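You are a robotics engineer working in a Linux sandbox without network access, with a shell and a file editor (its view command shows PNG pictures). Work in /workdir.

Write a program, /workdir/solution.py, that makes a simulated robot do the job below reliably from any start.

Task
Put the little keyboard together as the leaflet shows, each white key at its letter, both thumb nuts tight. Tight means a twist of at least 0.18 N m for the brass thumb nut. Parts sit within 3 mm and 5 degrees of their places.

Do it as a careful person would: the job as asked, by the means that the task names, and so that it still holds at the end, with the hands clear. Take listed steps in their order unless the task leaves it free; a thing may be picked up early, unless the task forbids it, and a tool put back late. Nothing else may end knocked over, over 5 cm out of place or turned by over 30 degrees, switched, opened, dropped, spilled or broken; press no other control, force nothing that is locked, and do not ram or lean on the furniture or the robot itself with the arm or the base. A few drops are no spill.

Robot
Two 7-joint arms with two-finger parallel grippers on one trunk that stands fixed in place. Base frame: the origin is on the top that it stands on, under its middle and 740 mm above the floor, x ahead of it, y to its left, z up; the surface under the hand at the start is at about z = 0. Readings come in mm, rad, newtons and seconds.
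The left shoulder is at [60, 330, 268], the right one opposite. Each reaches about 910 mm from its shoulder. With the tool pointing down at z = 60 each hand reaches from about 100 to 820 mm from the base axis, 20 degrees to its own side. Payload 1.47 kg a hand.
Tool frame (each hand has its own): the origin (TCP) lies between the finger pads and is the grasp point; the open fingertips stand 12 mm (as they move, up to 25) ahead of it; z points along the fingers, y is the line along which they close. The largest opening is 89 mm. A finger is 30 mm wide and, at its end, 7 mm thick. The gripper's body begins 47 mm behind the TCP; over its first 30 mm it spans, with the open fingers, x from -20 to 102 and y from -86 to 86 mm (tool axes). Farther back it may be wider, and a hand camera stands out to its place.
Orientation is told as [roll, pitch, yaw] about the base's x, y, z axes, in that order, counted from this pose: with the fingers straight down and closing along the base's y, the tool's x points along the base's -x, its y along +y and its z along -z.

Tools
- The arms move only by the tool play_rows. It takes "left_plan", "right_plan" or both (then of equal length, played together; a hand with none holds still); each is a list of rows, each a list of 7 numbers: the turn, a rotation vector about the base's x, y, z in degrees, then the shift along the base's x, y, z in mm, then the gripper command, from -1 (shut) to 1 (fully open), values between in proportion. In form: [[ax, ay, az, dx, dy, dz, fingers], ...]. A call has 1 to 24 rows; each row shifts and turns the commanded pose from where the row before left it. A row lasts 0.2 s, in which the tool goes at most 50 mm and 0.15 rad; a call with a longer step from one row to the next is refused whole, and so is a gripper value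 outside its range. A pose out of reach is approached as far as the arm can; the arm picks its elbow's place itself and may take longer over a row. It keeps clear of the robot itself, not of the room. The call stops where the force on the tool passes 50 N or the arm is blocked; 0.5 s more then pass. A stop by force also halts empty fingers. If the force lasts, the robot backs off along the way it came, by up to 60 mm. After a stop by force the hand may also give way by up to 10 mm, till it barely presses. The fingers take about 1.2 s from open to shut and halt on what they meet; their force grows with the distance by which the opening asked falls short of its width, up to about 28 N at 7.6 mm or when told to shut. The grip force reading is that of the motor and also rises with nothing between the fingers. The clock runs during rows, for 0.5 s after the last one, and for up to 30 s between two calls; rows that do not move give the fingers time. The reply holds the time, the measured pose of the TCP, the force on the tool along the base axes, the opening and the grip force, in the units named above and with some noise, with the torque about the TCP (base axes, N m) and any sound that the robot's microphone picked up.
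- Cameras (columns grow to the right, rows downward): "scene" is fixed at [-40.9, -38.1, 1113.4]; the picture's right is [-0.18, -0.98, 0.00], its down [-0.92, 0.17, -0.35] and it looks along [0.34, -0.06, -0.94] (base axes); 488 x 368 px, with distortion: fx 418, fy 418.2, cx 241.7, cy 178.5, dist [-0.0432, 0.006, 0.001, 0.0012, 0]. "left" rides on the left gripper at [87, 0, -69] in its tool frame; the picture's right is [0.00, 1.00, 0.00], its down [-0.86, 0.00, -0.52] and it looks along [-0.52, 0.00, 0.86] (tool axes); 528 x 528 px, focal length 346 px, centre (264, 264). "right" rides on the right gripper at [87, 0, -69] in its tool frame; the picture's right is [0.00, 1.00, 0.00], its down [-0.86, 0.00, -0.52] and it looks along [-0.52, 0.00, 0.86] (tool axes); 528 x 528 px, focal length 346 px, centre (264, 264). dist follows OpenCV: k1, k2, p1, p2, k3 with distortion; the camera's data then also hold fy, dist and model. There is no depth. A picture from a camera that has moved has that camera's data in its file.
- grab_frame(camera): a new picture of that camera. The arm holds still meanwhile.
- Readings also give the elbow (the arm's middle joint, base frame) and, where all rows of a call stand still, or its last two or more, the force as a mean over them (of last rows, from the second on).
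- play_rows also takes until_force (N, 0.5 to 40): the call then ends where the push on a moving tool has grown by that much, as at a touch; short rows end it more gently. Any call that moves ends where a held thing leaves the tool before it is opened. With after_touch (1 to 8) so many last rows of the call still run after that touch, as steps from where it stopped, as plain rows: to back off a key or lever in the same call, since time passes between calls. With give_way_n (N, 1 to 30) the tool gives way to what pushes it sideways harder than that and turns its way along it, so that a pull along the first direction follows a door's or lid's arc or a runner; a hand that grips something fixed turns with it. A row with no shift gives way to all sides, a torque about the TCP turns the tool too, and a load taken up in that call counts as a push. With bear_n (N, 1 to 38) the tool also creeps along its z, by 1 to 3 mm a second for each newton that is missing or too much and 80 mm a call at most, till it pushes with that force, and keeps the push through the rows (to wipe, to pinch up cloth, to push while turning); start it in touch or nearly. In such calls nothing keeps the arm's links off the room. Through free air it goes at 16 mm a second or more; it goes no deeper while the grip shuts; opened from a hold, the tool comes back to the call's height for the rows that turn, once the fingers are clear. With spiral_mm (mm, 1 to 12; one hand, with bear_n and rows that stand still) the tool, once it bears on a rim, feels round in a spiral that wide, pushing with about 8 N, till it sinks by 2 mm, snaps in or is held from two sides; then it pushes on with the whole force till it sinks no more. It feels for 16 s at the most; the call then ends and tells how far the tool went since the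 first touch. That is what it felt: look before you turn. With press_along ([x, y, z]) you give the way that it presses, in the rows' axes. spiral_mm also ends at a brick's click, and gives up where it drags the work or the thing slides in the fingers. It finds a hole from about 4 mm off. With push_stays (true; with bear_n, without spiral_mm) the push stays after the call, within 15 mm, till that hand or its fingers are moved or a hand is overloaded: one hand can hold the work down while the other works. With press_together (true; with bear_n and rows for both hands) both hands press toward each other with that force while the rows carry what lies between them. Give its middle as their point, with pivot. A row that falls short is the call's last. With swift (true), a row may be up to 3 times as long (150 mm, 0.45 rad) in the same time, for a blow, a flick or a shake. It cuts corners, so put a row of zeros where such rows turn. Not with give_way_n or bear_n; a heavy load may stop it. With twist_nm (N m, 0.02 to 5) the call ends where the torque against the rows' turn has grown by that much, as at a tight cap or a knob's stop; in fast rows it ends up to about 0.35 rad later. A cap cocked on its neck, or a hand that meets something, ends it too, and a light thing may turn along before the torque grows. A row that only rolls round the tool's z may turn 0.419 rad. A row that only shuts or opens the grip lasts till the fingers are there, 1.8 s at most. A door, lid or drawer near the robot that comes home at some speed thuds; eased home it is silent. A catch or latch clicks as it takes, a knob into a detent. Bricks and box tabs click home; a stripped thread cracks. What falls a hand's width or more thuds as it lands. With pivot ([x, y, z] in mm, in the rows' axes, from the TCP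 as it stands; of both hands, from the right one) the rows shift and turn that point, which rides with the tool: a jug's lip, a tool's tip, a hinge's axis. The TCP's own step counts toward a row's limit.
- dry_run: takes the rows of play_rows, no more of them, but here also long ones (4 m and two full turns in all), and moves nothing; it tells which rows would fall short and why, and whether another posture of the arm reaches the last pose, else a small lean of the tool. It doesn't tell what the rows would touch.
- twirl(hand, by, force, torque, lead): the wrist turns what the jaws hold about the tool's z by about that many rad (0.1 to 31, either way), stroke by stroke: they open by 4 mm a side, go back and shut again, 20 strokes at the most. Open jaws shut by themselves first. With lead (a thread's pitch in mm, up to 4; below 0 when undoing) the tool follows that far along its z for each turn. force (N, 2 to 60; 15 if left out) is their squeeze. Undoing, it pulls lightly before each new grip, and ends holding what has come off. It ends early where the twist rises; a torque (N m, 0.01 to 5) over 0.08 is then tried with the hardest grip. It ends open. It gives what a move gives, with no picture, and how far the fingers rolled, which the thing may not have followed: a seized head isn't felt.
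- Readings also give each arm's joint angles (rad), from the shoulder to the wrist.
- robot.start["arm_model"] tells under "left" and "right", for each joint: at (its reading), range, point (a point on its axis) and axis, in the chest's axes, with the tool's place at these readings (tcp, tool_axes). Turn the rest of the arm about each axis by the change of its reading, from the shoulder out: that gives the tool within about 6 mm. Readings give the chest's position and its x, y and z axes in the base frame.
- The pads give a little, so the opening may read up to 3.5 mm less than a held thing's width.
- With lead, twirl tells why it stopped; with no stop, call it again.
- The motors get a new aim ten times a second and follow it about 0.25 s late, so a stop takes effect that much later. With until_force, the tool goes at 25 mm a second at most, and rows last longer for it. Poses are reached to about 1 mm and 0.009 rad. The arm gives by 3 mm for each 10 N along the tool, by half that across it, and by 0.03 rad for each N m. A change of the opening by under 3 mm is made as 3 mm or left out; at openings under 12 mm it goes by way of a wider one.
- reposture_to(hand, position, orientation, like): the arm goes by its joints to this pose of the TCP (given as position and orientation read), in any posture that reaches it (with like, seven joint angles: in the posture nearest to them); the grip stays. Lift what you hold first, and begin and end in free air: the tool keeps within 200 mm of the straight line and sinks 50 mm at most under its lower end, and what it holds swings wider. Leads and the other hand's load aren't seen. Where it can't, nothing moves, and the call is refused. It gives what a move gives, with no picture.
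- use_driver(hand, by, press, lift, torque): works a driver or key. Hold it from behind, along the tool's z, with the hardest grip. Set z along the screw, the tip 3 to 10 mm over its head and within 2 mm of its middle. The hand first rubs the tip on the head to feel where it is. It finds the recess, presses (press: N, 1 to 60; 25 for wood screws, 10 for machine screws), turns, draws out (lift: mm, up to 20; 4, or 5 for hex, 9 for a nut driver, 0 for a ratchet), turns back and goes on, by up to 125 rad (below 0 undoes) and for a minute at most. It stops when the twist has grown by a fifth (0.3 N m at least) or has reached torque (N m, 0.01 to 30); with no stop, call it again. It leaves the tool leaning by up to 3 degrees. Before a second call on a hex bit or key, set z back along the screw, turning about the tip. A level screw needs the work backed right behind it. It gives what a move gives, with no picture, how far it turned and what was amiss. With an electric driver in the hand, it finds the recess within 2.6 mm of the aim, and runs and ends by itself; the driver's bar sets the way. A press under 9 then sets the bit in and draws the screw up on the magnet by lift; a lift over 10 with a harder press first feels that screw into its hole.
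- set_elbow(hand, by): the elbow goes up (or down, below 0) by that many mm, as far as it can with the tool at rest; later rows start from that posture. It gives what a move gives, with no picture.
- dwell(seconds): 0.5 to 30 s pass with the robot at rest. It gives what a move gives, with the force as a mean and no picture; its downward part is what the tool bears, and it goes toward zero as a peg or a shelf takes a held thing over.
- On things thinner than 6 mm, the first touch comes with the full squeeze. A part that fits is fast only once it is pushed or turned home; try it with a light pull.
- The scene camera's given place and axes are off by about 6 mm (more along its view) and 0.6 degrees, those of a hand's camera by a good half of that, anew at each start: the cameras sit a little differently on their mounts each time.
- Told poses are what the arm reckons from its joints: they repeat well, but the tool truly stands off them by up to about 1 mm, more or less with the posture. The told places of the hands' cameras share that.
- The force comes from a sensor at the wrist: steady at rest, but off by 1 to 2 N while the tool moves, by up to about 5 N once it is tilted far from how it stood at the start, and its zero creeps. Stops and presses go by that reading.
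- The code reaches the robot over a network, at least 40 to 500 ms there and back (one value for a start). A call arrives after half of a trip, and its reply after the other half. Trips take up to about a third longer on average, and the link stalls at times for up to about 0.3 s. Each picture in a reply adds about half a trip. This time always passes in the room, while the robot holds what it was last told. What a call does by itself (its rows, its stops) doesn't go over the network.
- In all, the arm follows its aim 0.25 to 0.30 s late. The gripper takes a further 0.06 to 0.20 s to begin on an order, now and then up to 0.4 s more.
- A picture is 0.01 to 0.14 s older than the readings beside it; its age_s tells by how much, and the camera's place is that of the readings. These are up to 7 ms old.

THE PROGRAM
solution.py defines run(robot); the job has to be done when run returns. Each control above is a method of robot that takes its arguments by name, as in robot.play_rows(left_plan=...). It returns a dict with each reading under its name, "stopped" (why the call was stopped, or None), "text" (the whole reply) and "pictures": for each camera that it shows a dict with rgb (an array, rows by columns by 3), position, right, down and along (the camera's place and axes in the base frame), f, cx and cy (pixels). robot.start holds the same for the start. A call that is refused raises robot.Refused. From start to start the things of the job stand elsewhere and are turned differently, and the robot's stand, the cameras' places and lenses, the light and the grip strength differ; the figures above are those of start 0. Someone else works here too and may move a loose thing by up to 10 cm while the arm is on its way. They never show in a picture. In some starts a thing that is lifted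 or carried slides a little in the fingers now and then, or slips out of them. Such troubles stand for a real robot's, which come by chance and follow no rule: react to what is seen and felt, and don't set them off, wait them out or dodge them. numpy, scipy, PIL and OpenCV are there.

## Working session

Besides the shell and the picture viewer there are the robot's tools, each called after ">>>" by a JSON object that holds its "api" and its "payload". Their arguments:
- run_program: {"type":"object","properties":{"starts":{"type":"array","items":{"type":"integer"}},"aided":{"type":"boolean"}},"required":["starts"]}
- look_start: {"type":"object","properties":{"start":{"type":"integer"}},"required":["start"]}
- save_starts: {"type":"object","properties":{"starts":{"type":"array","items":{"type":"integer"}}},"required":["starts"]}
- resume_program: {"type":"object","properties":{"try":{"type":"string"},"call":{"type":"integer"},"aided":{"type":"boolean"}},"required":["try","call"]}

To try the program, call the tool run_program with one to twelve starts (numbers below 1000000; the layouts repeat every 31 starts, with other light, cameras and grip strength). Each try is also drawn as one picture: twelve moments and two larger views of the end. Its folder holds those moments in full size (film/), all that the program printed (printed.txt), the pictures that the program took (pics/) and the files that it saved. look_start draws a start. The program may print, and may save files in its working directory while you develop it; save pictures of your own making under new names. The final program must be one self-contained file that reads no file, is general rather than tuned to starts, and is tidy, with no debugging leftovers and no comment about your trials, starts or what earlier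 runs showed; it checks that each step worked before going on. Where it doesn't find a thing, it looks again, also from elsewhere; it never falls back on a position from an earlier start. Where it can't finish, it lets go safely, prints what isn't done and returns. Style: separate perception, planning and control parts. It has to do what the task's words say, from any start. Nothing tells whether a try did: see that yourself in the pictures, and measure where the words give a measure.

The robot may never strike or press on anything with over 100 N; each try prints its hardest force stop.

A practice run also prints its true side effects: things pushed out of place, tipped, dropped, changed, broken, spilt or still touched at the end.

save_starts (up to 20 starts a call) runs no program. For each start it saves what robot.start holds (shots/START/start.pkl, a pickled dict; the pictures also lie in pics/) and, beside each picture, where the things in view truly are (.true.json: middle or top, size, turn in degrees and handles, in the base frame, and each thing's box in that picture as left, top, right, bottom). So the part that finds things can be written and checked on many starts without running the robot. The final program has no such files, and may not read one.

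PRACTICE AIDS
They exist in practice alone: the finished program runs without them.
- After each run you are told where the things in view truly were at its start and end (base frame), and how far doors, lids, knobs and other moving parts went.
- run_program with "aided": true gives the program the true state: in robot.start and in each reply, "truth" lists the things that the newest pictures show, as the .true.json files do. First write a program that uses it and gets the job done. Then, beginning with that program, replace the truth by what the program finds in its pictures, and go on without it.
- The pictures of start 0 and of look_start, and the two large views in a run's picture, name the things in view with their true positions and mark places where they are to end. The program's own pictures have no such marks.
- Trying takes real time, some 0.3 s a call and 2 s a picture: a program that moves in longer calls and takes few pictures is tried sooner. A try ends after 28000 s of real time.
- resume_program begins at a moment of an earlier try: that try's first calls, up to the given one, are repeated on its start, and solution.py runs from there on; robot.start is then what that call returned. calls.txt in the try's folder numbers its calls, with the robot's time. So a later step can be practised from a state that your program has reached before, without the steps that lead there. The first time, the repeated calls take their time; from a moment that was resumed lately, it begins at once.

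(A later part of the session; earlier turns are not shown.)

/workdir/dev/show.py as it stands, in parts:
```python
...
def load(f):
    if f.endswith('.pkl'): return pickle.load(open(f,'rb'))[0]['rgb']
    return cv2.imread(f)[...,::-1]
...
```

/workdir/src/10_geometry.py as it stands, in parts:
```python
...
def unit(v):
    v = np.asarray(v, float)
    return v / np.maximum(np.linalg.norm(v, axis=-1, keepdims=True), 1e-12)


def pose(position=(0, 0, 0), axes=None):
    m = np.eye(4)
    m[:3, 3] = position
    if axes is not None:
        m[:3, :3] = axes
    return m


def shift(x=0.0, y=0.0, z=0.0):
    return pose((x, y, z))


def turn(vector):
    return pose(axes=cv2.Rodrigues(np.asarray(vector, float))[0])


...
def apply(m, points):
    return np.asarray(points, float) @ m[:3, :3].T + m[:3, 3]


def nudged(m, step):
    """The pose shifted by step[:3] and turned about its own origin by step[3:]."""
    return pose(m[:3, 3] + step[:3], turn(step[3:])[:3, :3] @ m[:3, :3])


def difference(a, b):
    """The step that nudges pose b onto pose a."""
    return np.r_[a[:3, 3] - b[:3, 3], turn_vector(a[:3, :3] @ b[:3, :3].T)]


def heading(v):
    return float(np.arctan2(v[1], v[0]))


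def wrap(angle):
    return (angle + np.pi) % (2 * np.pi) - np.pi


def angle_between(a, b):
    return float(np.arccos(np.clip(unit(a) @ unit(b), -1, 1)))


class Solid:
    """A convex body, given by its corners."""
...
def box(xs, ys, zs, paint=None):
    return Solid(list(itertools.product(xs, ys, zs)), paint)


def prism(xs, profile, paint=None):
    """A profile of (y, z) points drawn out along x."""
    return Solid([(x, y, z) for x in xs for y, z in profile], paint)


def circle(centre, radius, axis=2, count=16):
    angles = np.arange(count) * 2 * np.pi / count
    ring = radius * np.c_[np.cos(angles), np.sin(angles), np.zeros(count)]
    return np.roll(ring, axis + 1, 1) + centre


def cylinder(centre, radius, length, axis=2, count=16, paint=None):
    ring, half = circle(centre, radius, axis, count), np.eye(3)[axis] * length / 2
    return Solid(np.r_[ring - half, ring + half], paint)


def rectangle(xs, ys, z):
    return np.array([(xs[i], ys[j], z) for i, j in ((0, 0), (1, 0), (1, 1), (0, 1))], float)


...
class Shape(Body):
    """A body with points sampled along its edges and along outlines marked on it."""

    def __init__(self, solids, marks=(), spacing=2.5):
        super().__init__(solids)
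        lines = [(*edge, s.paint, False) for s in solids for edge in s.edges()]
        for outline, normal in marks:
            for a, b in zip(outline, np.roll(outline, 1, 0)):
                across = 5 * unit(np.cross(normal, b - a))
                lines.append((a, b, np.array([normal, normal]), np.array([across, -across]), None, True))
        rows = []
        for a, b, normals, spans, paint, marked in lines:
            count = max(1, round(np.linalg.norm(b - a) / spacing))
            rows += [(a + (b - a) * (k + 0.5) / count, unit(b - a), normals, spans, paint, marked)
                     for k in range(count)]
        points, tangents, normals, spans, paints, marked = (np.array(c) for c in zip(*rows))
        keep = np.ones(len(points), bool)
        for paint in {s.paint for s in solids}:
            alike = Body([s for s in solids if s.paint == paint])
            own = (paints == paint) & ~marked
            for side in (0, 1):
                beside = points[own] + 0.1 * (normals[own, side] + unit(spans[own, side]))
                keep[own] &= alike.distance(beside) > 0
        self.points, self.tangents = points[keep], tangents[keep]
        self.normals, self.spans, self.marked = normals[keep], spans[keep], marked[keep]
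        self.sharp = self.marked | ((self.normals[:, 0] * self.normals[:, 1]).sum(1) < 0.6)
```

View /workdir/v/a.png

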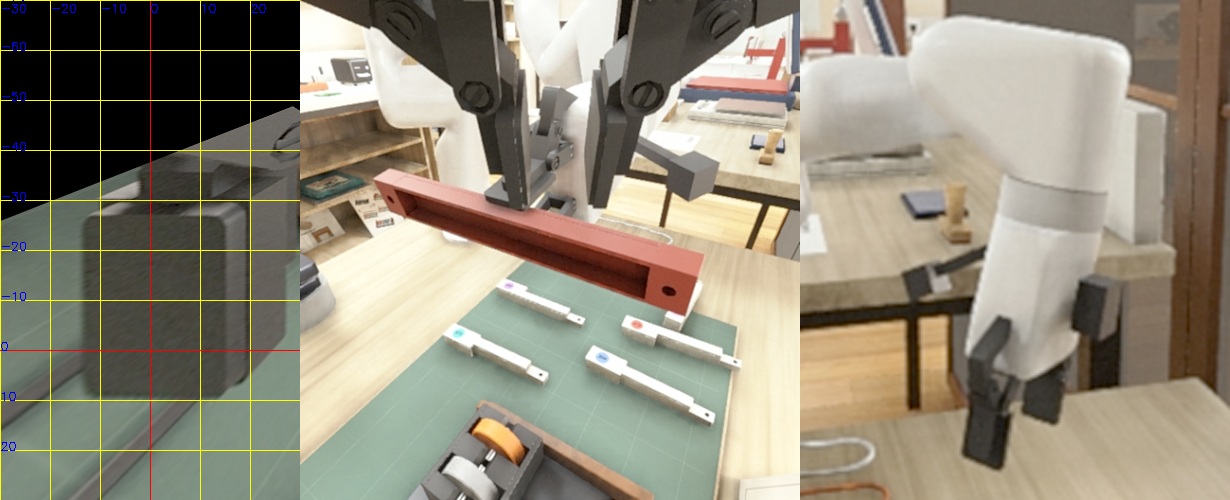

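```bash
cd /workdir
cat > src/20_kit.py <<'E'


# =============================================================================
# The kit's shapes
# =============================================================================
# Chassis frame: origin under its middle, x from the low to the high notes,
# y towards the hinge pins, z up. A part's axes are parallel to these when it
# is seated; a key's origin lies under its hole.

BOARD_SIZE = (360.0, 890.0)
BOARD_TOP = 11.0

KEY_PITCH = 23.5
KEYS_FROM, KEYS_TO = -60.0, 128.0
LANES = [3 * KEY_PITCH / 5] * 5 + [4 * KEY_PITCH / 7] * 7 + [KEY_PITCH]
PIN_X = KEYS_FROM + np.cumsum(LANES) - np.array(LANES) / 2
PIN_Y, PIN_TOP = 69.75, 41.0
STUD_X, STUD_TOP = (-73.0, 141.0), 57.2
WHEEL_X, WHEEL_Y = {"pitch wheel": -131.0, "modulation wheel": -95.0}, -40.3
KEY_SEAT, WHEEL_SEAT, COVER_SEAT, NUT_SEAT = 18.3, 42.5, 28.8, 45.6

WHITE_LANES = {"C": 0, "D": 2, "E": 4, "F": 5, "G": 7, "A": 9, "B": 11, "C'": 12}
BLACK_LANES = (1, 3, 6, 8, 10)
WHITE_HEIGHT, BLACK_HEIGHT, TAB_HEIGHT = 17.9, 29.7, 9.9
STICKER_Y, STICKER_RADIUS = -124.2, 8.5
WHEEL_RADIUS, WHEEL_WIDTH = 24.6, 13.4
COVER_SIZE = (236.0, 31.8, 17.0)
NUT_RADIUS, NUT_HEIGHT, NUT_COLLAR = 13.0, 15.7, 4.0


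def head_x(letter):
    """Where a white key's head and its letter lie along the chassis."""
    return KEYS_FROM + KEY_PITCH * (list(WHITE_LANES).index(letter) + 0.5)


def head_offset(letter):
    return head_x(letter) - PIN_X[WHITE_LANES[letter]]


def chassis_shape():
    keys, deck, rail = (KEYS_FROM, KEYS_TO), 15.0, 18.6
    solids = [box((-155, 155), (-91.5, 91.5), (0, deck), "rounded")]
    solids += [prism((s * 155, s * 167), [(-93, 0), (93, 0), (93, 37), (-55, 37), (-93, 23)], "rounded")
               for s in (-1, 1)]
    solids += [box(keys, ys, (deck, rail), "felt") for ys in ((55.6, 77.6), (-22.2, -8.2), (-70.2, -42.2))]
    solids.append(box(keys, (-2.1, 47.7), (deck, 16.4), "circuit"))
    for x in PIN_X:
        rings = [circle((x, PIN_Y, z), r, count=8) for z, r in ((rail, 2), (35, 2), (PIN_TOP, 0.6))]
        solids.append(Solid(np.vstack(rings), "brass"))
    for x in STUD_X:
        solids.append(cylinder((x, PIN_Y, (deck + COVER_SEAT) / 2), 7.5, COVER_SEAT - deck, 2, 8, "rounded"))
        solids.append(cylinder((x, PIN_Y, (COVER_SEAT + STUD_TOP) / 2), 3.1, STUD_TOP - COVER_SEAT, 2, 12, "steel"))
    solids += [box((-152.7, -73.3), ys, (deck, 50.5), "block") for ys in ((-74, -69), (-11.2, -6.5))]
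    for xs in ((-152.7, -139.5), (-122.5, -103.5), (-86.5, -73.3)):
        solids.append(box(xs, (WHEEL_Y - 3.6, WHEEL_Y + 3.6), (deck, 39.8), "block"))
        for s, end in ((-1, -69), (1, -11.2)):
            notch = [(WHEEL_Y + s * y, z) for y, z in ((7.4, 50.5), (3.6, 46.8), (3.6, deck))]
            solids.append(prism(xs, [(end, deck), (end, 50.5), *notch], "block"))
    marks = [(rectangle(keys, (-90.9, -74.5), deck), Z)]
    marks += [(circle((x, 22.6, 18), 4, count=10), Z) for x in PIN_X]
    for x in map(head_x, WHITE_LANES):
        solids.append(Solid([(x + s * half, y, z) for s in (-1, 1) for y in (-58.2, -50.2)
                             for half, z in ((8.6, rail), (8.6, 24.5), (5.1, 31.5))], "post"))
        marks.append((rectangle((x - 9.9, x + 9.9), (-90.9, -74.5), deck), Z))
    return Shape(solids, marks, spacing=4.0)


def key_tab():
    return box((-6, 6), (-17.3, 6.8), (0, TAB_HEIGHT)), (circle((0, 0, TAB_HEIGHT), 2.6, count=12), Z)


def white_key_shape(letter):
    middle, tail = head_offset(letter), (LANES[WHITE_LANES[letter]] - 1) / 2
    head = (middle - 11.25, middle + 11.25)
    tab, hole = key_tab()
    solids = [tab, box((-tail, tail), (-96, -17.3), (0, WHITE_HEIGHT)),
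              box(head, (-140.2, -96), (0, WHITE_HEIGHT)), box(head, (-142, -140.2), (15.6, WHITE_HEIGHT))]
    sticker = circle((middle, STICKER_Y, WHITE_HEIGHT), STICKER_RADIUS, count=20)
    hollow = rectangle((middle - 9.3, middle + 9.3), (-138, -98), 0)
    return Shape(solids, [hole, (sticker, Z), (hollow, -Z)])


def black_key_shape():
    tab, hole = key_tab()
    profile = [(-95, 0), (-95, 18), (-90.3, BLACK_HEIGHT), (-17.3, BLACK_HEIGHT), (-17.3, 0)]
    return Shape([tab, prism((-5.7, 5.7), profile)], [hole], spacing=2.0)


def wheel_shape():
    return Shape([cylinder((0, 0, 0), WHEEL_RADIUS, WHEEL_WIDTH, 0, 32),
                  cylinder((0, 0, 0), 2.8, 30, 0, 10, "steel")])


def cover_shape():
    length, width, height = COVER_SIZE
    reach = (STUD_X[1] - STUD_X[0]) / 2
    marks = [(circle((s * reach, 0, z), 3.7, count=12), normal)
             for s in (-1, 1) for z, normal in ((height, Z), (0, -Z))]
    marks.append((rectangle((-96, 96), (-13, 13), 0), -Z))
    return Shape([box((-length / 2, length / 2), (-width / 2, width / 2), (0, height))], marks, spacing=3.5)


def nut_shape():
    rim = NUT_HEIGHT - NUT_COLLAR
    solids = [cylinder((0, 0, NUT_COLLAR + rim / 2), NUT_RADIUS, rim, 2, 32),
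              cylinder((0, 0, NUT_COLLAR / 2), 7, NUT_COLLAR, 2, 12)]
    return Shape(solids, [(circle((0, 0, z), 3.1, count=12), n) for z, n in ((NUT_HEIGHT, Z), (0, -Z))])


CHASSIS = chassis_shape()
E
python3 - <<'E'
import re
s=open('/workdir/src/10_geometry.py').read()
s=s.replace('''        keep = np.ones(len(points), bool)
''','''        keep = paints != "rounded"
''').replace('''"""A body with points sampled along its edges and along outlines marked on it."""''','''"""A body with points sampled along its edges and along outlines marked on it.

    Seams between solids of one paint are left out, and so are "rounded" solids.
    """''')
open('/workdir/src/10_geometry.py','w').write(s)
E
cat > src/40_kinematics.py <<'E'


# =============================================================================
# Planning
# =============================================================================

FINGERS_DOWN = pose(axes=np.diag([1.0, -1.0, -1.0]))


def upright_tool(position, camera_heading):
    """The tool pointing down, with its camera standing out towards a heading."""
    return pose(position) @ turn(Z * camera_heading) @ FINGERS_DOWN


class Kinematics:
    """One arm's chain, solved with the elbow up in the plane of the shoulder."""

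    def __init__(self, start, name):
        model, chest = start["arm_model"][name], np.array(start["chest position"], float)
        self.rest = np.array(model["at"])
        self.low, self.high = np.array(model["range"]).T
        self.points = np.array(model["point"]) + chest
        self.axes = unit(model["axis"])
        self.tool = pose(np.array(model["tcp"]) + chest, np.array(model["tool_axes"]).T)
        self.shoulder = self.points[0]
        self.side = np.sign(self.shoulder[1])
        self.spin_sign = -np.sign(self.axes[6] @ self.tool[:3, 2])

    def forward(self, joints):
        """The tool's pose and the Jacobian."""
        chain, points, axes = np.eye(4), [], []
        for point, axis, angle in zip(self.points, self.axes, joints - self.rest):
            points.append(apply(chain, point))
            axes.append(chain[:3, :3] @ axis)
            link = turn(axis * angle)
            link[:3, 3] = point - link[:3, :3] @ point
            chain = chain @ link
        tool = chain @ self.tool
        return tool, np.c_[np.cross(axes, tool[:3, 3] - points), axes].T

    def polar(self, tool):
        """The pose as bearing, radius and height about the shoulder, two leans and a spin."""
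        offset = tool[:3, 3] - self.shoulder
        local = turn(-Z * heading(offset)) @ pose(axes=tool[:3, :3])
        lean = unit(np.cross(-Z, local[:3, 2])) * angle_between(-Z, local[:3, 2])
        spin = heading((turn(-lean) @ local)[:3, 0])
        return np.array([heading(offset), np.hypot(*offset[:2]), tool[2, 3], lean[0], lean[1], spin])

    def from_polar(self, polar):
        bearing, radius, height, lean_x, lean_y, spin = polar
        return (shift(*self.shoulder[:2]) @ turn(Z * bearing) @ shift(radius, 0, height)
                @ turn((lean_x, lean_y, 0)) @ turn(Z * spin) @ FINGERS_DOWN)

    def solve(self, tool):
        """The joint angles for a pose, or None where it is out of reach."""
        polar = self.polar(tool)
        if not (abs(polar[0]) < 2.0 and 90 < polar[1] < 800):
            return None
        joints = np.array([polar[0] * self.axes[0, 2], 0, 0, 2.0, 0, 1.1, polar[5] * self.spin_sign])
        free = [0, 1, 3, 4, 5, 6]
        scale = np.array([1, 1, 1, 300, 300, 300.0])
        for _ in range(40):
            reached, jacobian = self.forward(joints)
            error = difference(tool, reached) * scale
            if np.abs(error).max() < 0.2:
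                joints[[4, 6]] = wrap(joints[[4, 6]])
                return joints if self.margin(joints) > 0 else None
            j = jacobian[:, free] * scale[:, None]
            step = np.linalg.solve(j.T @ j + 100 * np.eye(6), j.T @ error)
            joints[free] += step / max(1, np.abs(step).max() / 0.4)
        return None

    def margin(self, joints):
        """How far the joints stay from their ends and the elbow from being stretched."""
        return min((joints - self.low).min() - 0.15, (self.high - joints).min() - 0.15, joints[3] - 0.75)
E
cat > src/60_control.py <<'E'


# =============================================================================
# Control
# =============================================================================

MAX_ROWS = 24
ROW_TURN = 0.14


class Link:
    """The connection to the robot; it keeps the newest readings."""

    def __init__(self, robot):
        self.robot = robot
        self.readings = robot.start

    def call(self, control, **arguments):
        self.readings = getattr(self.robot, control)(**arguments)
        return self.readings


class Arm:
    """Moves one arm and keeps track of the pose that it was last told to take."""

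    def __init__(self, link, name):
        self.link, self.name = link, name
        self.kinematics = Kinematics(link.robot.start, name)
        self.asked_opening = self.opening
        self.aim, self.aim_weight = self.tool, 1

    def reading(self, what):
        return np.array(self.link.readings[f"{self.name}_{what}"], float)

    @property
    def tool(self):
        axes = Rotation.from_euler("xyz", self.reading("orientation")).as_matrix() @ np.diag([-1, 1, -1.0])
        return pose(self.reading("position"), axes)

    @property
    def opening(self):
        return float(self.reading("opening"))

    @property
    def joints(self):
        return self.reading("joint angles")

    def play(self, steps, **options):
        """Plays steps of shift and turn; tells whether they ran without a stop."""
        fingers = float(np.clip(2 * self.asked_opening / FULL_OPENING - 1, -1, 1))
        for first in range(0, len(steps), MAX_ROWS):
            batch = steps[first:first + MAX_ROWS]
            rows = [[*np.degrees(s[3:]).tolist(), *s[:3].tolist(), fingers] for s in batch]
            reply = self.link.call("play_rows", **{f"{self.name}_plan": rows}, **options)
            if reply["stopped"]:
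                self.aim, self.aim_weight = self.tool, 0
                return False
            for step in batch:
                self.aim = nudged(self.aim, step)
        self.settle_aim()
        return True

    def settle_aim(self):
        """Averages the readings in free air, which scatter about the commanded pose."""
        if np.linalg.norm(self.reading("contact_force")) > 4:
            return
        error = difference(self.tool, self.aim)
        if np.abs(error[:3]).max() > 2 or np.abs(error[3:]).max() > 0.02:
            self.aim_weight = 0
        self.aim_weight = min(self.aim_weight + 1, 8)
        self.aim = nudged(self.aim, error / self.aim_weight)

    def follow(self, path, stride=45.0, **options):
        steps, last = [], self.aim
        for target in path:
            step = difference(target, last)
            count = int(max(np.linalg.norm(step[:3]) / stride, np.linalg.norm(step[3:]) / ROW_TURN)) + 1
            steps += [step / count] * count
            last = target
        return self.play(steps, **options)

    def move(self, target, stride=45.0, **options):
        return self.follow([target], stride, **options)

    def set_opening(self, opening):
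        self.asked_opening = opening
        self.play([np.zeros(6)])

    def polar(self):
        """The polar form of the aim, with the spin counted the way the wrist is wound."""
        polar = self.kinematics.polar(self.aim)
        wound = self.joints[6] * self.kinematics.spin_sign
        polar[5] = wound + wrap(polar[5] - wound)
        return polar

    def swing(self, target):
        start, end = self.polar(), self.kinematics.polar(target)
        change = end - start
        length = np.hypot(change[0] * max(start[1], end[1]), np.hypot(change[1], change[2]))
        count = int(max(length / 42, (abs(change[0] + change[5]) + np.hypot(*change[3:5])) / 0.13)) + 1
        return self.follow([self.kinematics.from_polar(start + change * (k + 1) / count) for k in range(count)])

    def reposture(self, target):
        """Goes to a pose by the joints, into the elbow-up posture."""
        orientation = Rotation.from_matrix(target[:3, :3] @ np.diag([-1, 1, -1.0])).as_euler("xyz")
        self.link.call("reposture_to", hand=self.name, position=target[:3, 3].tolist(),
                       orientation=orientation.tolist(), like=self.kinematics.solve(target).tolist())
        self.aim, self.aim_weight = self.tool, 1
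E
cat > dev/e6.py <<'E'
import pickle,time
FULL_OPENING=89.
def run(robot):
    link=Link(robot); arms={n:Arm(link,n) for n in('left','right')}; out=[]; truth={}; t0=time.time()
    def note(r):
        for t in r.get('truth',[]): truth[(t['name'],tuple(t['centre']))]=t
    note(robot.start)
    def snap(a,tag):
        r=robot.grab_frame(camera=a.name); note(r); out.append(dict(tag=tag,hand=a.name,pic=r['pictures'][a.name],tool=a.tool,opening=a.opening,truth=r['truth'],joints=a.joints,ik=a.kinematics.solve(a.tool)))
    park=lambda a:a.kinematics.from_polar([.6*a.kinematics.side,260,280,0,0,0])
    for a in sorted(arms.values(),key=lambda a:-a.tool[1,3]*a.kinematics.side): a.reposture(a.kinematics.from_polar([.3*a.kinematics.side,280,330,0,0,0]))
    ch=[t for t in truth.values() if 'chassis' in t['name']][0]; c=np.array(ch['centre'])
    for a in arms.values():
        k=a.kinematics
        for y in sorted(c[1]+np.array([-400,-240,-80,80,240,400.]),key=lambda y:-abs(y)):
            if y*k.side>=-70:
                T=shift(370,y,420)@turn(-Y*.543)@FINGERS_DOWN@shift(-87,0,69); a.swing(T); snap(a,'survey')
        p=k.polar(pose(c)); 
        for z,spin in((200,0),(135,-1.8),(135,0),(135,1.8)):
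            a.swing(k.from_polar([p[0],min(p[1],620),z,0,0,spin])); snap(a,'cal')
        a.move(shift(z=40)@a.aim)
        todo=[t for t in truth.values() if ('wheel' in t['name'] or 'cover' in t['name'] or (t['name'].endswith('key') and (t['tilt'] or abs(t['yaw']+90)>8))) and t['centre'][1]*k.side>0]
        for t in sorted(todo,key=lambda t:t['centre'][1]*k.side):
            p=k.polar(pose(t['centre']))
            for z,spin in((170,-.7),(110,.7)):
                a.swing(k.from_polar([p[0],max(p[1],190),z,0,0,spin])); snap(a,t['name'])
        a.swing(park(a))
    pickle.dump((out,list(truth.values()),{k:v for k,v in robot.start.items() if k!='pictures'}),open('data.pkl','wb')); print(len(out),time.time()-t0)
E
cat src/10_geometry.py src/20_kit.py src/40_kinematics.py src/60_control.py dev/e6.py > solution.py; python3 - <<'E'
import time,pickle; t=time.time()
from solution import *
print(time.time()-t,len(CHASSIS.points),len(CHASSIS.planes))
s=pickle.load(open('shots/0/start.pkl','rb'))
for n in('left','right'):
    k=Kinematics(s,n)
    for r in(110,130,160,200,400,650,680,700):
        t=time.time(); q=k.solve(k.from_polar([.3,r,60,0,0,1.])); print(n,r,q if q is None else q.round(2),round(time.time()-t,4))
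    print(k.solve(shift(370,0,420)@turn(-Y*.543)@FINGERS_DOWN@shift(-87,0,69)))
print((turn(-Y*.543)@FINGERS_DOWN)[:3,:3]@[-.5167,0,.8562])
E
```

```text
0.5805528163909912 3112 462
left 110 None 0.0108
left 130 None 0.0019
left 160 None 0.0019
left 200 None 0.0014
left 400 [-0.3   0.08  0.    2.5   0.    0.56  1.  ] 0.0012
left 650 [-0.3   0.8   0.    1.36  0.    0.98  1.  ] 0.0014
left 680 [-0.3   0.93  0.    1.14  0.    1.07  1.  ] 0.0014
left 700 [-0.3   1.04  0.    0.94  0.    1.16  1.  ] 0.0016
[ 1.10335245 -0.38798115  0.          2.2968054  -0.56306033  1.04305947
  1.34589472]
right 110 None 0.0096
right 130 None 0.0018
right 160 None 0.0018
right 200 None 0.0014
right 400 [ 0.3   0.08  0.    2.5  -0.    0.56 -1.  ] 0.0011
right 650 [ 0.3   0.8   0.    1.36 -0.    0.98 -1.  ] 0.0014
right 680 [ 0.3   0.93  0.    1.14 -0.    1.07 -1.  ] 0.0014
right 700 [ 0.3   1.04  0.    0.94 -0.    1.16 -1.  ] 0.0016
[ 1.10333285 -0.38816442  0.          2.29703892 -0.56320689  1.04300503
  1.34592565]
[ 2.52419990e-05  0.00000000e+00 -1.00002866e+00]
```

```bash
cd /workdir; python3 - <<'E'
s=open('src/40_kinematics.py').read()
s=s.replace('''        return min((joints - self.low).min() - 0.15, (self.high - joints).min() - 0.15, joints[3] - 0.75)''','''        room = np.minimum(joints - self.low, self.high - joints) - JOINT_RESERVE
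        return min(room.min(), joints[3] - 0.75)''').replace('''FINGERS_DOWN = pose''','''JOINT_RESERVE = np.array([0.15, 0.15, 0.15, 0.04, 0.15, 0.15, 0.2])
FINGERS_DOWN = pose''')
open('src/40_kinematics.py','w').write(s)
E
cat src/10_geometry.py src/20_kit.py src/40_kinematics.py src/60_control.py dev/e6.py > solution.py; python3 - <<'E'
import time,pickle
from solution import *
s=pickle.load(open('shots/0/start.pkl','rb'))
k=Kinematics(s,'right'); k.margin=lambda q:1
for r,z,l in((130,40,0),(170,40,0),(170,60,0),(170,150,0),(190,110,0),(190,170,0),(130,40,.3),(130,40,.6),(170,40,.3)):
    q=k.solve(k.from_polar([.3,r,z,0,l,1.])); print(r,z,l,q if q is None else q.round(2))
E
```

```text
130 40 0 [ 0.3  -1.68  0.    3.48  0.    1.34 -1.  ]
170 40 0 [ 0.3  -0.84  0.    3.29  0.    0.68 -1.  ]
170 60 0 [ 0.3  -0.98  0.    3.27  0.    0.85 -1.  ]
170 150 0 [ 0.3  -1.22  0.    3.07  0.    1.28 -1.  ]
190 110 0 [ 0.3  -1.    0.    3.12  0.    1.02 -1.  ]
190 170 0 [ 0.3  -1.09  0.    2.98  0.    1.25 -1.  ]
130 40 0.3 [ 0.3  -0.62  0.    3.16 -0.    0.9  -1.  ]
130 40 0.6 [ 0.3  -0.2   0.    2.91 -0.    1.03 -1.  ]
170 40 0.3 [ 0.3  -0.4   0.    3.03 -0.    0.81 -1.  ]
```

>>> {"api": "run_program", "payload": {"starts": [4,9,12,21], "aided": true}}

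```text
start 4: the program ran to its end; ended at 99 s after 60 calls; force stops 0; side effects: none; picture: runs/010_start4/film.png
truly, at the start (base frame, mm): keyboard chassis middle [445.0, 150.0, 40.0], turned -90.0 degrees; low c white key middle [500.0, 489.0, 20.0], turned -88.0 degrees; d white key middle [325.0, 442.0, 20.0], turned -91.0 degrees; e white key middle [500.0, 377.0, 20.0], turned -89.0 degrees; f white key middle [327.0, 584.0, 20.0], turned -83.0 degrees; g white key middle [320.0, 377.0, 20.0], turned -88.0 degrees; a white key middle [500.0, 433.0, 20.0], turned -92.0 degrees; b white key middle [293.0, 527.0, 20.0], turned -97.0 degrees; high c white key middle [493.0, 604.0, 20.0], turned -132.0 degrees; black key middle [493.0, -65.0, 26.0], turned -88.0 degrees; black key middle [493.0, -110.0, 26.0], turned -91.0 degrees; black key middle [623.0, -152.0, 10.0], turned -6.0 degrees; black key middle [502.0, -193.0, 26.0], turned 130.0 degrees; black key middle [570.0, -277.0, 26.0], turned 94.0 degrees; pitch wheel middle [343.0, -284.0, 36.0], turned 123.0 degrees; modulation wheel middle [216.0, -165.0, 15.0], turned 12.0 degrees
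truly, at the end (base frame, mm): keyboard chassis middle [445.0, 150.0, 40.0], turned -90.0 degrees; low c white key middle [500.0, 489.0, 20.0], turned -88.0 degrees; d white key middle [325.0, 442.0, 20.0], turned -91.0 degrees; e white key middle [500.0, 377.0, 20.0], turned -89.0 degrees; f white key middle [327.0, 584.0, 20.0], turned -83.0 degrees; g white key middle [320.0, 377.0, 20.0], turned -88.0 degrees; a white key middle [500.0, 433.0, 20.0], turned -92.0 degrees; b white key middle [293.0, 527.0, 20.0], turned -97.0 degrees; high c white key middle [493.0, 604.0, 20.0], turned -132.0 degrees; black key middle [493.0, -65.0, 26.0], turned -88.0 degrees; black key middle [493.0, -110.0, 26.0], turned -91.0 degrees; black key middle [623.0, -152.0, 10.0], turned -6.0 degrees; black key middle [502.0, -193.0, 26.0], turned 130.0 degrees; black key middle [570.0, -277.0, 26.0], turned 94.0 degrees; pitch wheel middle [343.0, -284.0, 36.0], turned 123.0 degrees; modulation wheel middle [216.0, -165.0, 15.0], turned 12.0 degrees
27 134.3940784931183

start 9: the program ran to its end; ended at 130 s after 68 calls; force stops 0; side effects: none; picture: runs/010_start9/film.png
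truly, at the start (base frame, mm): keyboard chassis middle [480.0, -35.0, 40.0], turned 83.0 degrees; low c white key middle [500.0, 289.0, 20.0], turned -88.0 degrees; d white key middle [320.0, 233.0, 20.0], turned -92.0 degrees; e white key middle [500.0, 177.0, 20.0], turned -89.0 degrees; f white key middle [320.0, 345.0, 20.0], turned -91.0 degrees; g white key middle [320.0, 177.0, 20.0], turned -88.0 degrees; a white key middle [500.0, 233.0, 20.0], turned -92.0 degrees; b white key middle [320.0, 289.0, 20.0], turned -89.0 degrees; high c white key middle [506.0, 369.0, 20.0], turned -117.0 degrees; black key middle [517.0, -250.0, 26.0], turned -104.0 degrees; black key middle [493.0, -310.0, 26.0], turned -91.0 degrees; black key middle [504.0, -344.0, 26.0], turned 89.0 degrees; black key middle [516.0, -400.0, 26.0], turned 80.0 degrees; black key middle [497.0, -486.0, 26.0], turned -73.0 degrees; pitch wheel middle [240.0, -409.0, 36.0], turned -149.0 degrees; hinge cover middle [186.0, -51.0, 16.0], turned -36.0 degrees
truly, at the end (base frame, mm): keyboard chassis middle [480.0, -35.0, 40.0], turned 83.0 degrees; low c white key middle [500.0, 289.0, 20.0], turned -88.0 degrees; d white key middle [320.0, 233.0, 20.0], turned -92.0 degrees; e white key middle [500.0, 177.0, 20.0], turned -89.0 degrees; f white key middle [320.0, 345.0, 20.0], turned -91.0 degrees; g white key middle [320.0, 177.0, 20.0], turned -88.0 degrees; a white key middle [500.0, 233.0, 20.0], turned -92.0 degrees; b white key middle [320.0, 289.0, 20.0], turned -89.0 degrees; high c white key middle [506.0, 369.0, 20.0], turned -117.0 degrees; black key middle [517.0, -250.0, 26.0], turned -104.0 degrees; black key middle [493.0, -310.0, 26.0], turned -91.0 degrees; black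 key middle [504.0, -344.0, 26.0], turned 89.0 degrees; black key middle [516.0, -400.0, 26.0], turned 80.0 degrees; black key middle [497.0, -486.0, 26.0], turned -73.0 degrees; pitch wheel middle [240.0, -409.0, 36.0], turned -149.0 degrees; modulation wheel middle [342.0, -456.0, 36.0], turned 8.0 degrees
31 157.91912126541138

start 12: the program ran to its end; ended at 83 s after 53 calls; force stops 0; side effects: none; picture: runs/010_start12/film.png
truly, at the start (base frame, mm): keyboard chassis middle [395.0, -100.0, 40.0], turned -90.0 degrees; low c white key middle [451.0, 239.0, 20.0], turned -88.0 degrees; d white key middle [271.0, 183.0, 20.0], turned -92.0 degrees; e white key middle [451.0, 127.0, 20.0], turned -89.0 degrees; f white key middle [288.0, 310.0, 20.0], turned -93.0 degrees; g white key middle [271.0, 127.0, 20.0], turned -88.0 degrees; a white key middle [451.0, 183.0, 20.0], turned -92.0 degrees; b white key middle [271.0, 239.0, 20.0], turned -89.0 degrees; high c white key middle [457.0, 325.0, 20.0], turned 123.0 degrees; black key middle [443.0, -315.0, 26.0], turned -88.0 degrees; black key middle [443.0, -360.0, 26.0], turned -91.0 degrees; black key middle [443.0, -405.0, 26.0], turned -89.0 degrees; black key middle [443.0, -450.0, 26.0], turned -92.0 degrees; black key middle [416.0, -554.0, 26.0], turned 157.0 degrees; pitch wheel middle [308.0, -453.0, 36.0], turned 54.0 degrees; modulation wheel middle [119.0, -444.0, 15.0], turned 167.0 degrees
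truly, at the end (base frame, mm): keyboard chassis middle [395.0, -100.0, 40.0], turned -90.0 degrees; low c white key middle [451.0, 239.0, 20.0], turned -88.0 degrees; d white key middle [271.0, 183.0, 20.0], turned -92.0 degrees; e white key middle [451.0, 127.0, 20.0], turned -89.0 degrees; f white key middle [288.0, 310.0, 20.0], turned -93.0 degrees; g white key middle [271.0, 127.0, 20.0], turned -88.0 degrees; a white key middle [451.0, 183.0, 20.0], turned -92.0 degrees; b white key middle [271.0, 239.0, 20.0], turned -89.0 degrees; high c white key middle [457.0, 325.0, 20.0], turned 123.0 degrees; black key middle [443.0, -315.0, 26.0], turned -88.0 degrees; black key middle [443.0, -360.0, 26.0], turned -91.0 degrees; black key middle [443.0, -405.0, 26.0], turned -89.0 degrees; black key middle [443.0, -450.0, 26.0], turned -92.0 degrees; black key middle [416.0, -554.0, 26.0], turned 157.0 degrees; pitch wheel middle [308.0, -453.0, 36.0], turned 54.0 degrees; modulation wheel middle [119.0, -444.0, 15.0], turned 167.0 degrees
23 104.45053386688232

start 21: the program ran to its end; ended at 112 s after 68 calls; force stops 0; side effects: none; picture: runs/010_start21/film.png
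truly, at the start (base frame, mm): keyboard chassis middle [445.0, 150.0, 40.0], turned -90.0 degrees; low c white key middle [500.0, 489.0, 20.0], turned -88.0 degrees; d white key middle [320.0, 433.0, 20.0], turned -92.0 degrees; e white key middle [500.0, 377.0, 20.0], turned -89.0 degrees; f white key middle [320.0, 545.0, 20.0], turned -91.0 degrees; g white key middle [320.0, 377.0, 20.0], turned -88.0 degrees; a white key middle [500.0, 433.0, 20.0], turned -92.0 degrees; b white key middle [320.0, 489.0, 20.0], turned -89.0 degrees; high c white key middle [433.0, 617.0, 14.0], turned -90.0 degrees; black key middle [493.0, -65.0, 26.0], turned -88.0 degrees; black key middle [494.0, -144.0, 26.0], turned 80.0 degrees; black key middle [586.0, -153.0, 26.0], turned -21.0 degrees; black key middle [482.0, -183.0, 26.0], turned 89.0 degrees; black key middle [472.0, -312.0, 24.0], turned -168.0 degrees; pitch wheel middle [363.0, -249.0, 36.0], turned -2.0 degrees; modulation wheel middle [315.0, -142.0, 36.0], turned -35.0 degrees
truly, at the end (base frame, mm): keyboard chassis middle [445.0, 150.0, 40.0], turned -90.0 degrees; low c white key middle [500.0, 489.0, 20.0], turned -88.0 degrees; d white key middle [320.0, 433.0, 20.0], turned -92.0 degrees; e white key middle [500.0, 377.0, 20.0], turned -89.0 degrees; f white key middle [320.0, 545.0, 20.0], turned -91.0 degrees; g white key middle [320.0, 377.0, 20.0], turned -88.0 degrees; a white key middle [500.0, 433.0, 20.0], turned -92.0 degrees; b white key middle [320.0, 489.0, 20.0], turned -89.0 degrees; high c white key middle [433.0, 617.0, 14.0], turned -90.0 degrees; black key middle [493.0, -65.0, 26.0], turned -88.0 degrees; black key middle [494.0, -144.0, 26.0], turned 79.0 degrees; black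 key middle [586.0, -153.0, 26.0], turned -21.0 degrees; black key middle [482.0, -183.0, 26.0], turned 89.0 degrees; black key middle [472.0, -312.0, 24.0], turned -168.0 degrees; pitch wheel middle [363.0, -249.0, 36.0], turned -2.0 degrees; modulation wheel middle [289.0, -227.0, 26.0], turned 84.0 degrees
31 148.31230854988098
```

```bash
cd /workdir; ls -l --time-style=+%T runs/*/data.pkl
```

```text
-rw-r--r-- 1 agent agent 19311717 09:39:42 runs/010_start12/data.pkl
-rw-r--r-- 1 agent agent 26026945 09:40:25 runs/010_start21/data.pkl
-rw-r--r-- 1 agent agent 22669329 09:40:12 runs/010_start4/data.pkl
-rw-r--r-- 1 agent agent 26026897 09:40:35 runs/010_start9/data.pkl
```

```bash
cd /workdir
python3 - <<'E'
import pickle,cv2,numpy as np
rows=[]
for s in(4,12,21):
    o,_,_=pickle.load(open(f'runs/010_start{s}/data.pkl','rb'))
    S=sorted([v for v in o if v['tag']=='survey'],key=lambda v:-v['pic']['position'][1])
    print(s,[(v['hand'][0],round(v['pic']['position'][1])) for v in S], max(np.abs(v['joints']-v['ik'])[[2,4]].max() for v in o if v['ik'] is not None).round(2), o[0]['pic']['f'],o[-1]['pic']['f'])
    rows.append(np.hstack([S[i]['pic']['rgb'] for i in(0,len(S)//2,-1)]))
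cv2.imwrite('v/a.png',np.vstack(rows)[...,::-1])
E
```

```text
4 [('l', 550), ('l', 390), ('l', 230), ('r', 71), ('l', 70), ('r', -88), ('r', -249)] 2.6 345.7 345.7
12 [('l', 300), ('l', 141), ('r', -19), ('l', -20), ('r', -179), ('r', -340), ('r', -499)] 2.46 345.7 345.7
21 [('l', 550), ('l', 390), ('l', 230), ('r', 71), ('l', 70), ('r', -89), ('r', -251)] 2.61 345.7 345.7
```

View /workdir/v/a.png

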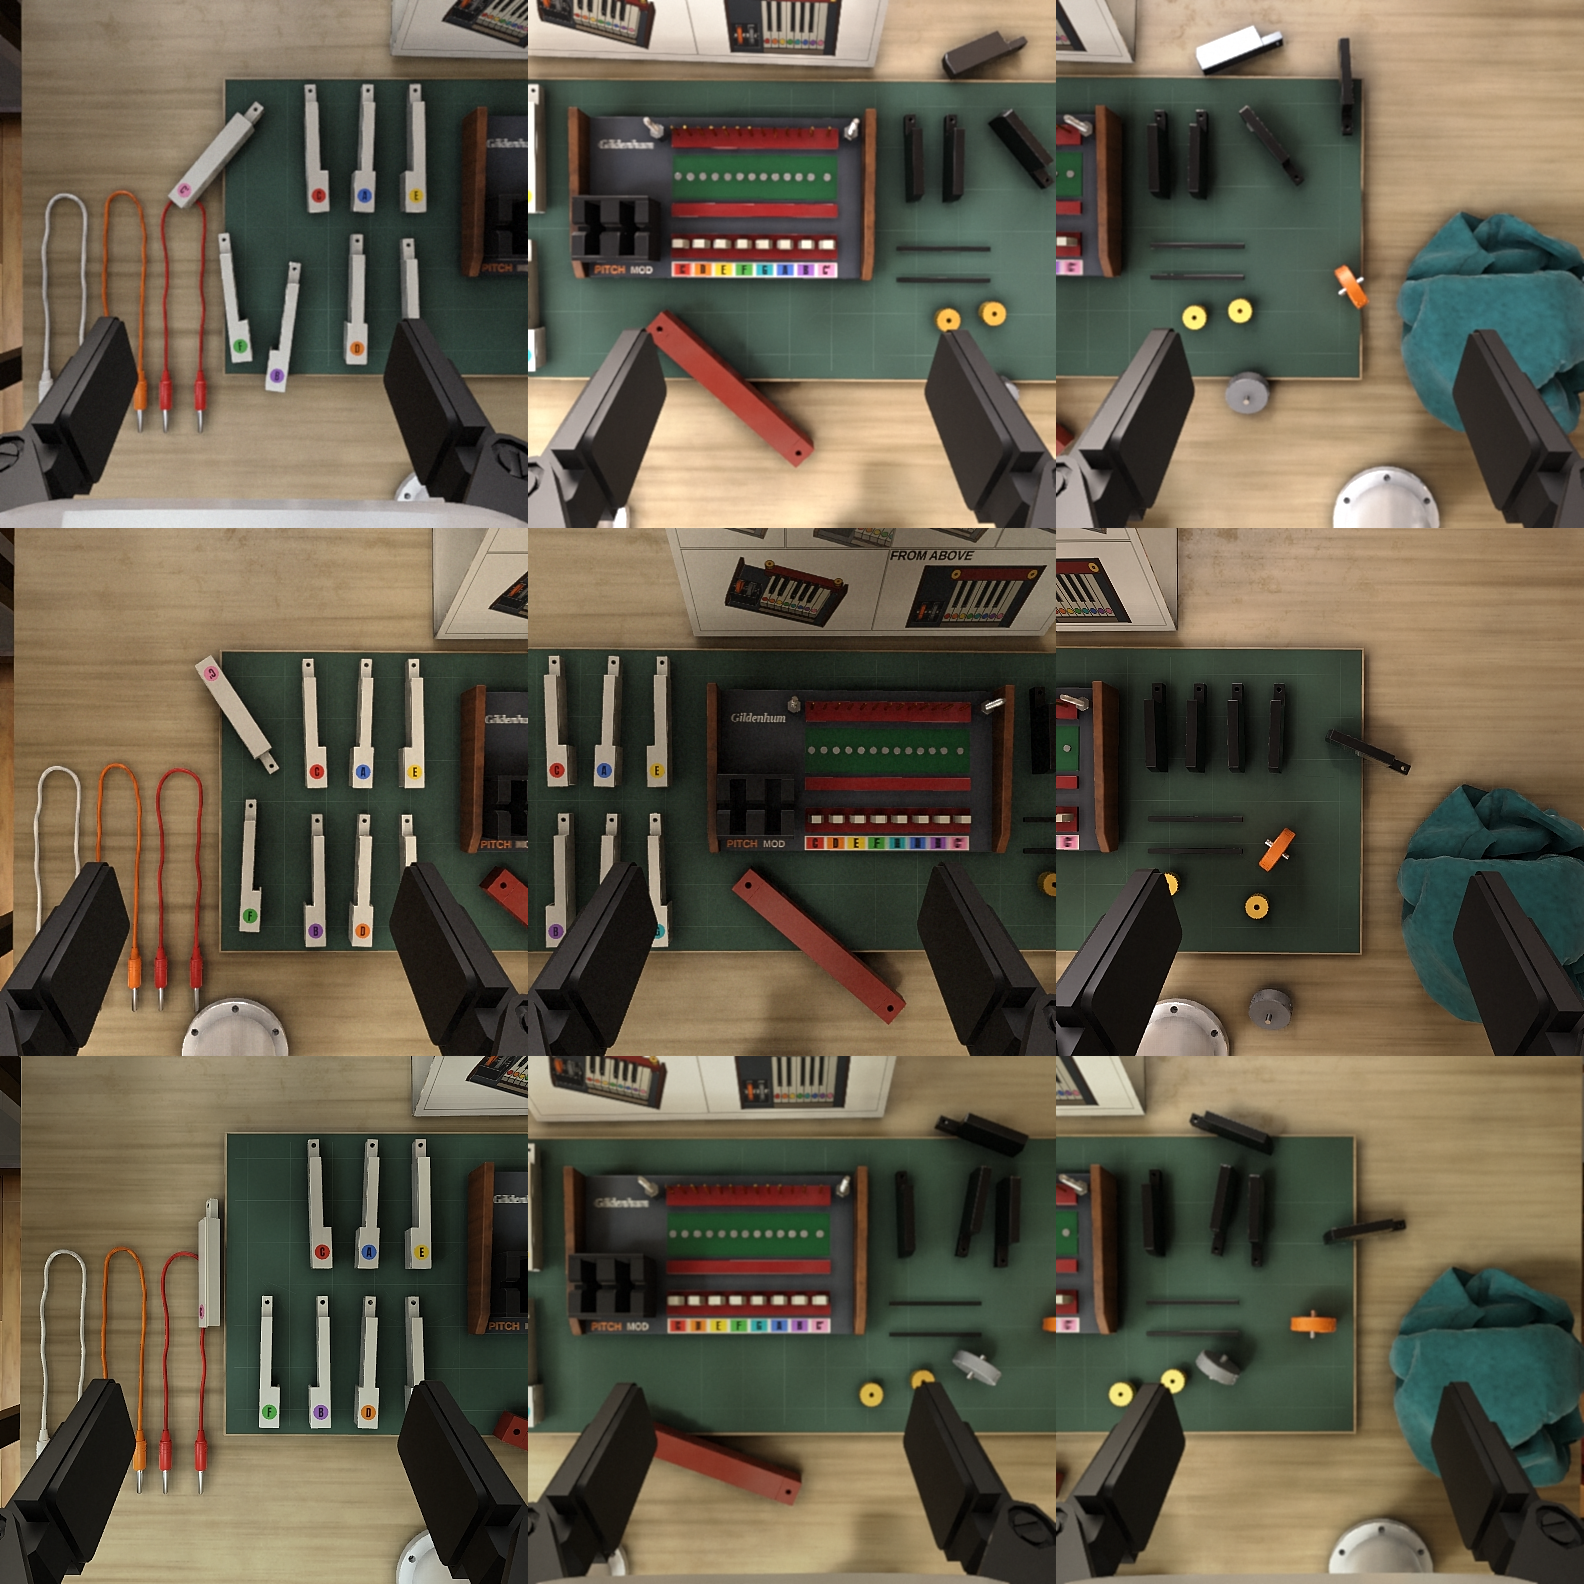

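```bash
cd /workdir; python3 - <<'E'
import pickle,cv2,numpy as np
o,_,_=pickle.load(open(f'runs/010_start4/data.pkl','rb'))
for v in o: print(v['hand'][0],v['tag'][:6],*v['tool'][:3,3].round().astype(int),'|',*v['joints'].round(1),'|',*(v['ik'].round(1) if v['ik'] is not None else []))
E
```

```text
l survey 332 549 315 | -0.3 -0.9 -0.5 2.6 -0.1 0.9 -0.7 | -0.9 -0.7 0.0 2.6 0.5 1.0 -1.1
l survey 331 390 316 | -0.2 -1.2 -0.1 2.8 0.1 1.0 -0.3 | -0.3 -1.2 0.0 2.8 0.2 1.0 -0.4
l survey 331 230 316 | -0.0 -1.2 0.4 2.8 0.3 1.0 0.1 | 0.5 -1.1 0.0 2.8 -0.3 1.0 0.6
l survey 332 70 316 | -0.1 -1.0 0.8 2.5 0.4 1.0 0.4 | 1.0 -0.6 0.0 2.5 -0.5 1.0 1.2
l cal 445 150 201 | -0.4 -0.2 0.8 2.2 0.1 1.0 -0.1 | 0.4 -0.1 0.0 2.3 0.0 1.0 -0.0
l cal 445 150 135 | -0.2 -0.0 0.7 2.4 0.0 0.8 -1.8 | 0.4 -0.0 0.0 2.3 -0.0 0.8 -1.8
l cal 445 150 135 | -0.2 -0.0 0.6 2.3 0.0 0.8 -0.0 | 0.4 -0.0 0.0 2.3 -0.0 0.8 -0.0
l cal 445 150 134 | -0.2 -0.0 0.6 2.4 0.0 0.8 1.8 | 0.4 -0.0 0.0 2.4 0.0 0.8 1.8
l high c 493 605 170 | -0.7 0.2 0.2 2.0 -0.0 1.0 -0.7 | -0.6 0.2 0.0 2.0 0.0 1.0 -0.7
l high c 493 605 109 | -0.6 0.3 0.0 2.0 -0.0 0.8 0.7 | -0.6 0.3 0.0 2.0 0.0 0.8 0.7
r survey 332 -250 315 | 0.0 -1.2 0.3 2.8 0.2 1.0 0.1 | 0.4 -1.2 0.0 2.8 -0.3 1.0 0.5
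r survey 331 -89 315 | 0.0 -1.0 0.7 2.5 0.3 1.0 0.5 | 1.0 -0.7 0.0 2.5 -0.5 1.0 1.2
r survey 331 70 316 | -0.3 -0.7 1.2 2.1 0.3 1.0 0.8 | 1.2 -0.2 0.0 2.1 -0.6 1.1 1.4
r cal 444 150 200 | -1.6 -0.7 2.3 1.4 0.5 1.3 -0.3 | 0.9 0.5 0.0 1.4 -0.0 1.2 -0.0
r cal 444 150 135 | -1.5 -0.9 2.0 1.5 0.8 1.3 1.4 | 0.9 0.6 0.0 1.5 -0.0 1.1 1.8
r cal 444 150 134 | -1.6 -0.8 2.3 1.5 0.6 1.2 -0.3 | 0.9 0.6 0.0 1.5 -0.0 1.0 -0.0
r cal 445 150 135 | -1.8 -0.6 2.6 1.5 0.4 1.1 -2.0 | 0.9 0.6 0.0 1.5 0.0 1.0 -1.8
r black  623 -152 170 | -2.0 -0.8 2.0 1.6 0.8 1.3 0.3 | 0.3 0.5 0.0 1.6 0.0 1.1 0.7
r black  623 -152 110 | -2.2 -0.7 2.3 1.6 0.6 1.1 -1.1 | 0.3 0.5 0.0 1.7 0.0 0.9 -0.7
r modula 216 -164 170 | -0.0 -1.2 0.8 2.8 0.7 1.4 0.1 | 0.8 -0.9 0.0 2.9 -0.0 1.1 0.7
r modula 216 -165 109 | 0.3 -0.9 0.6 3.0 0.6 1.0 -1.1 | 0.8 -0.7 0.0 3.0 0.0 0.9 -0.7
r black  501 -193 169 | -0.9 0.1 1.3 2.2 -0.1 0.9 0.8 | 0.3 0.0 0.0 2.2 -0.0 0.9 0.7
r black  501 -192 110 | -0.9 0.5 1.3 2.2 -0.6 0.9 -0.3 | 0.3 0.1 0.0 2.2 0.0 0.8 -0.7
r black  570 -278 170 | -0.8 0.3 1.0 2.0 -0.3 1.0 0.9 | 0.1 0.2 0.0 2.0 0.0 1.0 0.7
r black  569 -277 109 | -0.9 0.6 1.1 2.0 -0.6 1.0 -0.3 | 0.1 0.3 0.0 2.0 0.0 0.8 -0.7
r pitch  343 -284 170 | -2.3 0.7 2.5 2.7 -0.5 1.1 1.1 | 0.2 -0.6 0.0 2.7 0.0 1.0 0.7
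r pitch  343 -284 110 | -2.0 0.8 2.1 2.8 -0.8 1.0 -0.1 | 0.2 -0.4 0.0 2.8 -0.0 0.7 -0.7
```

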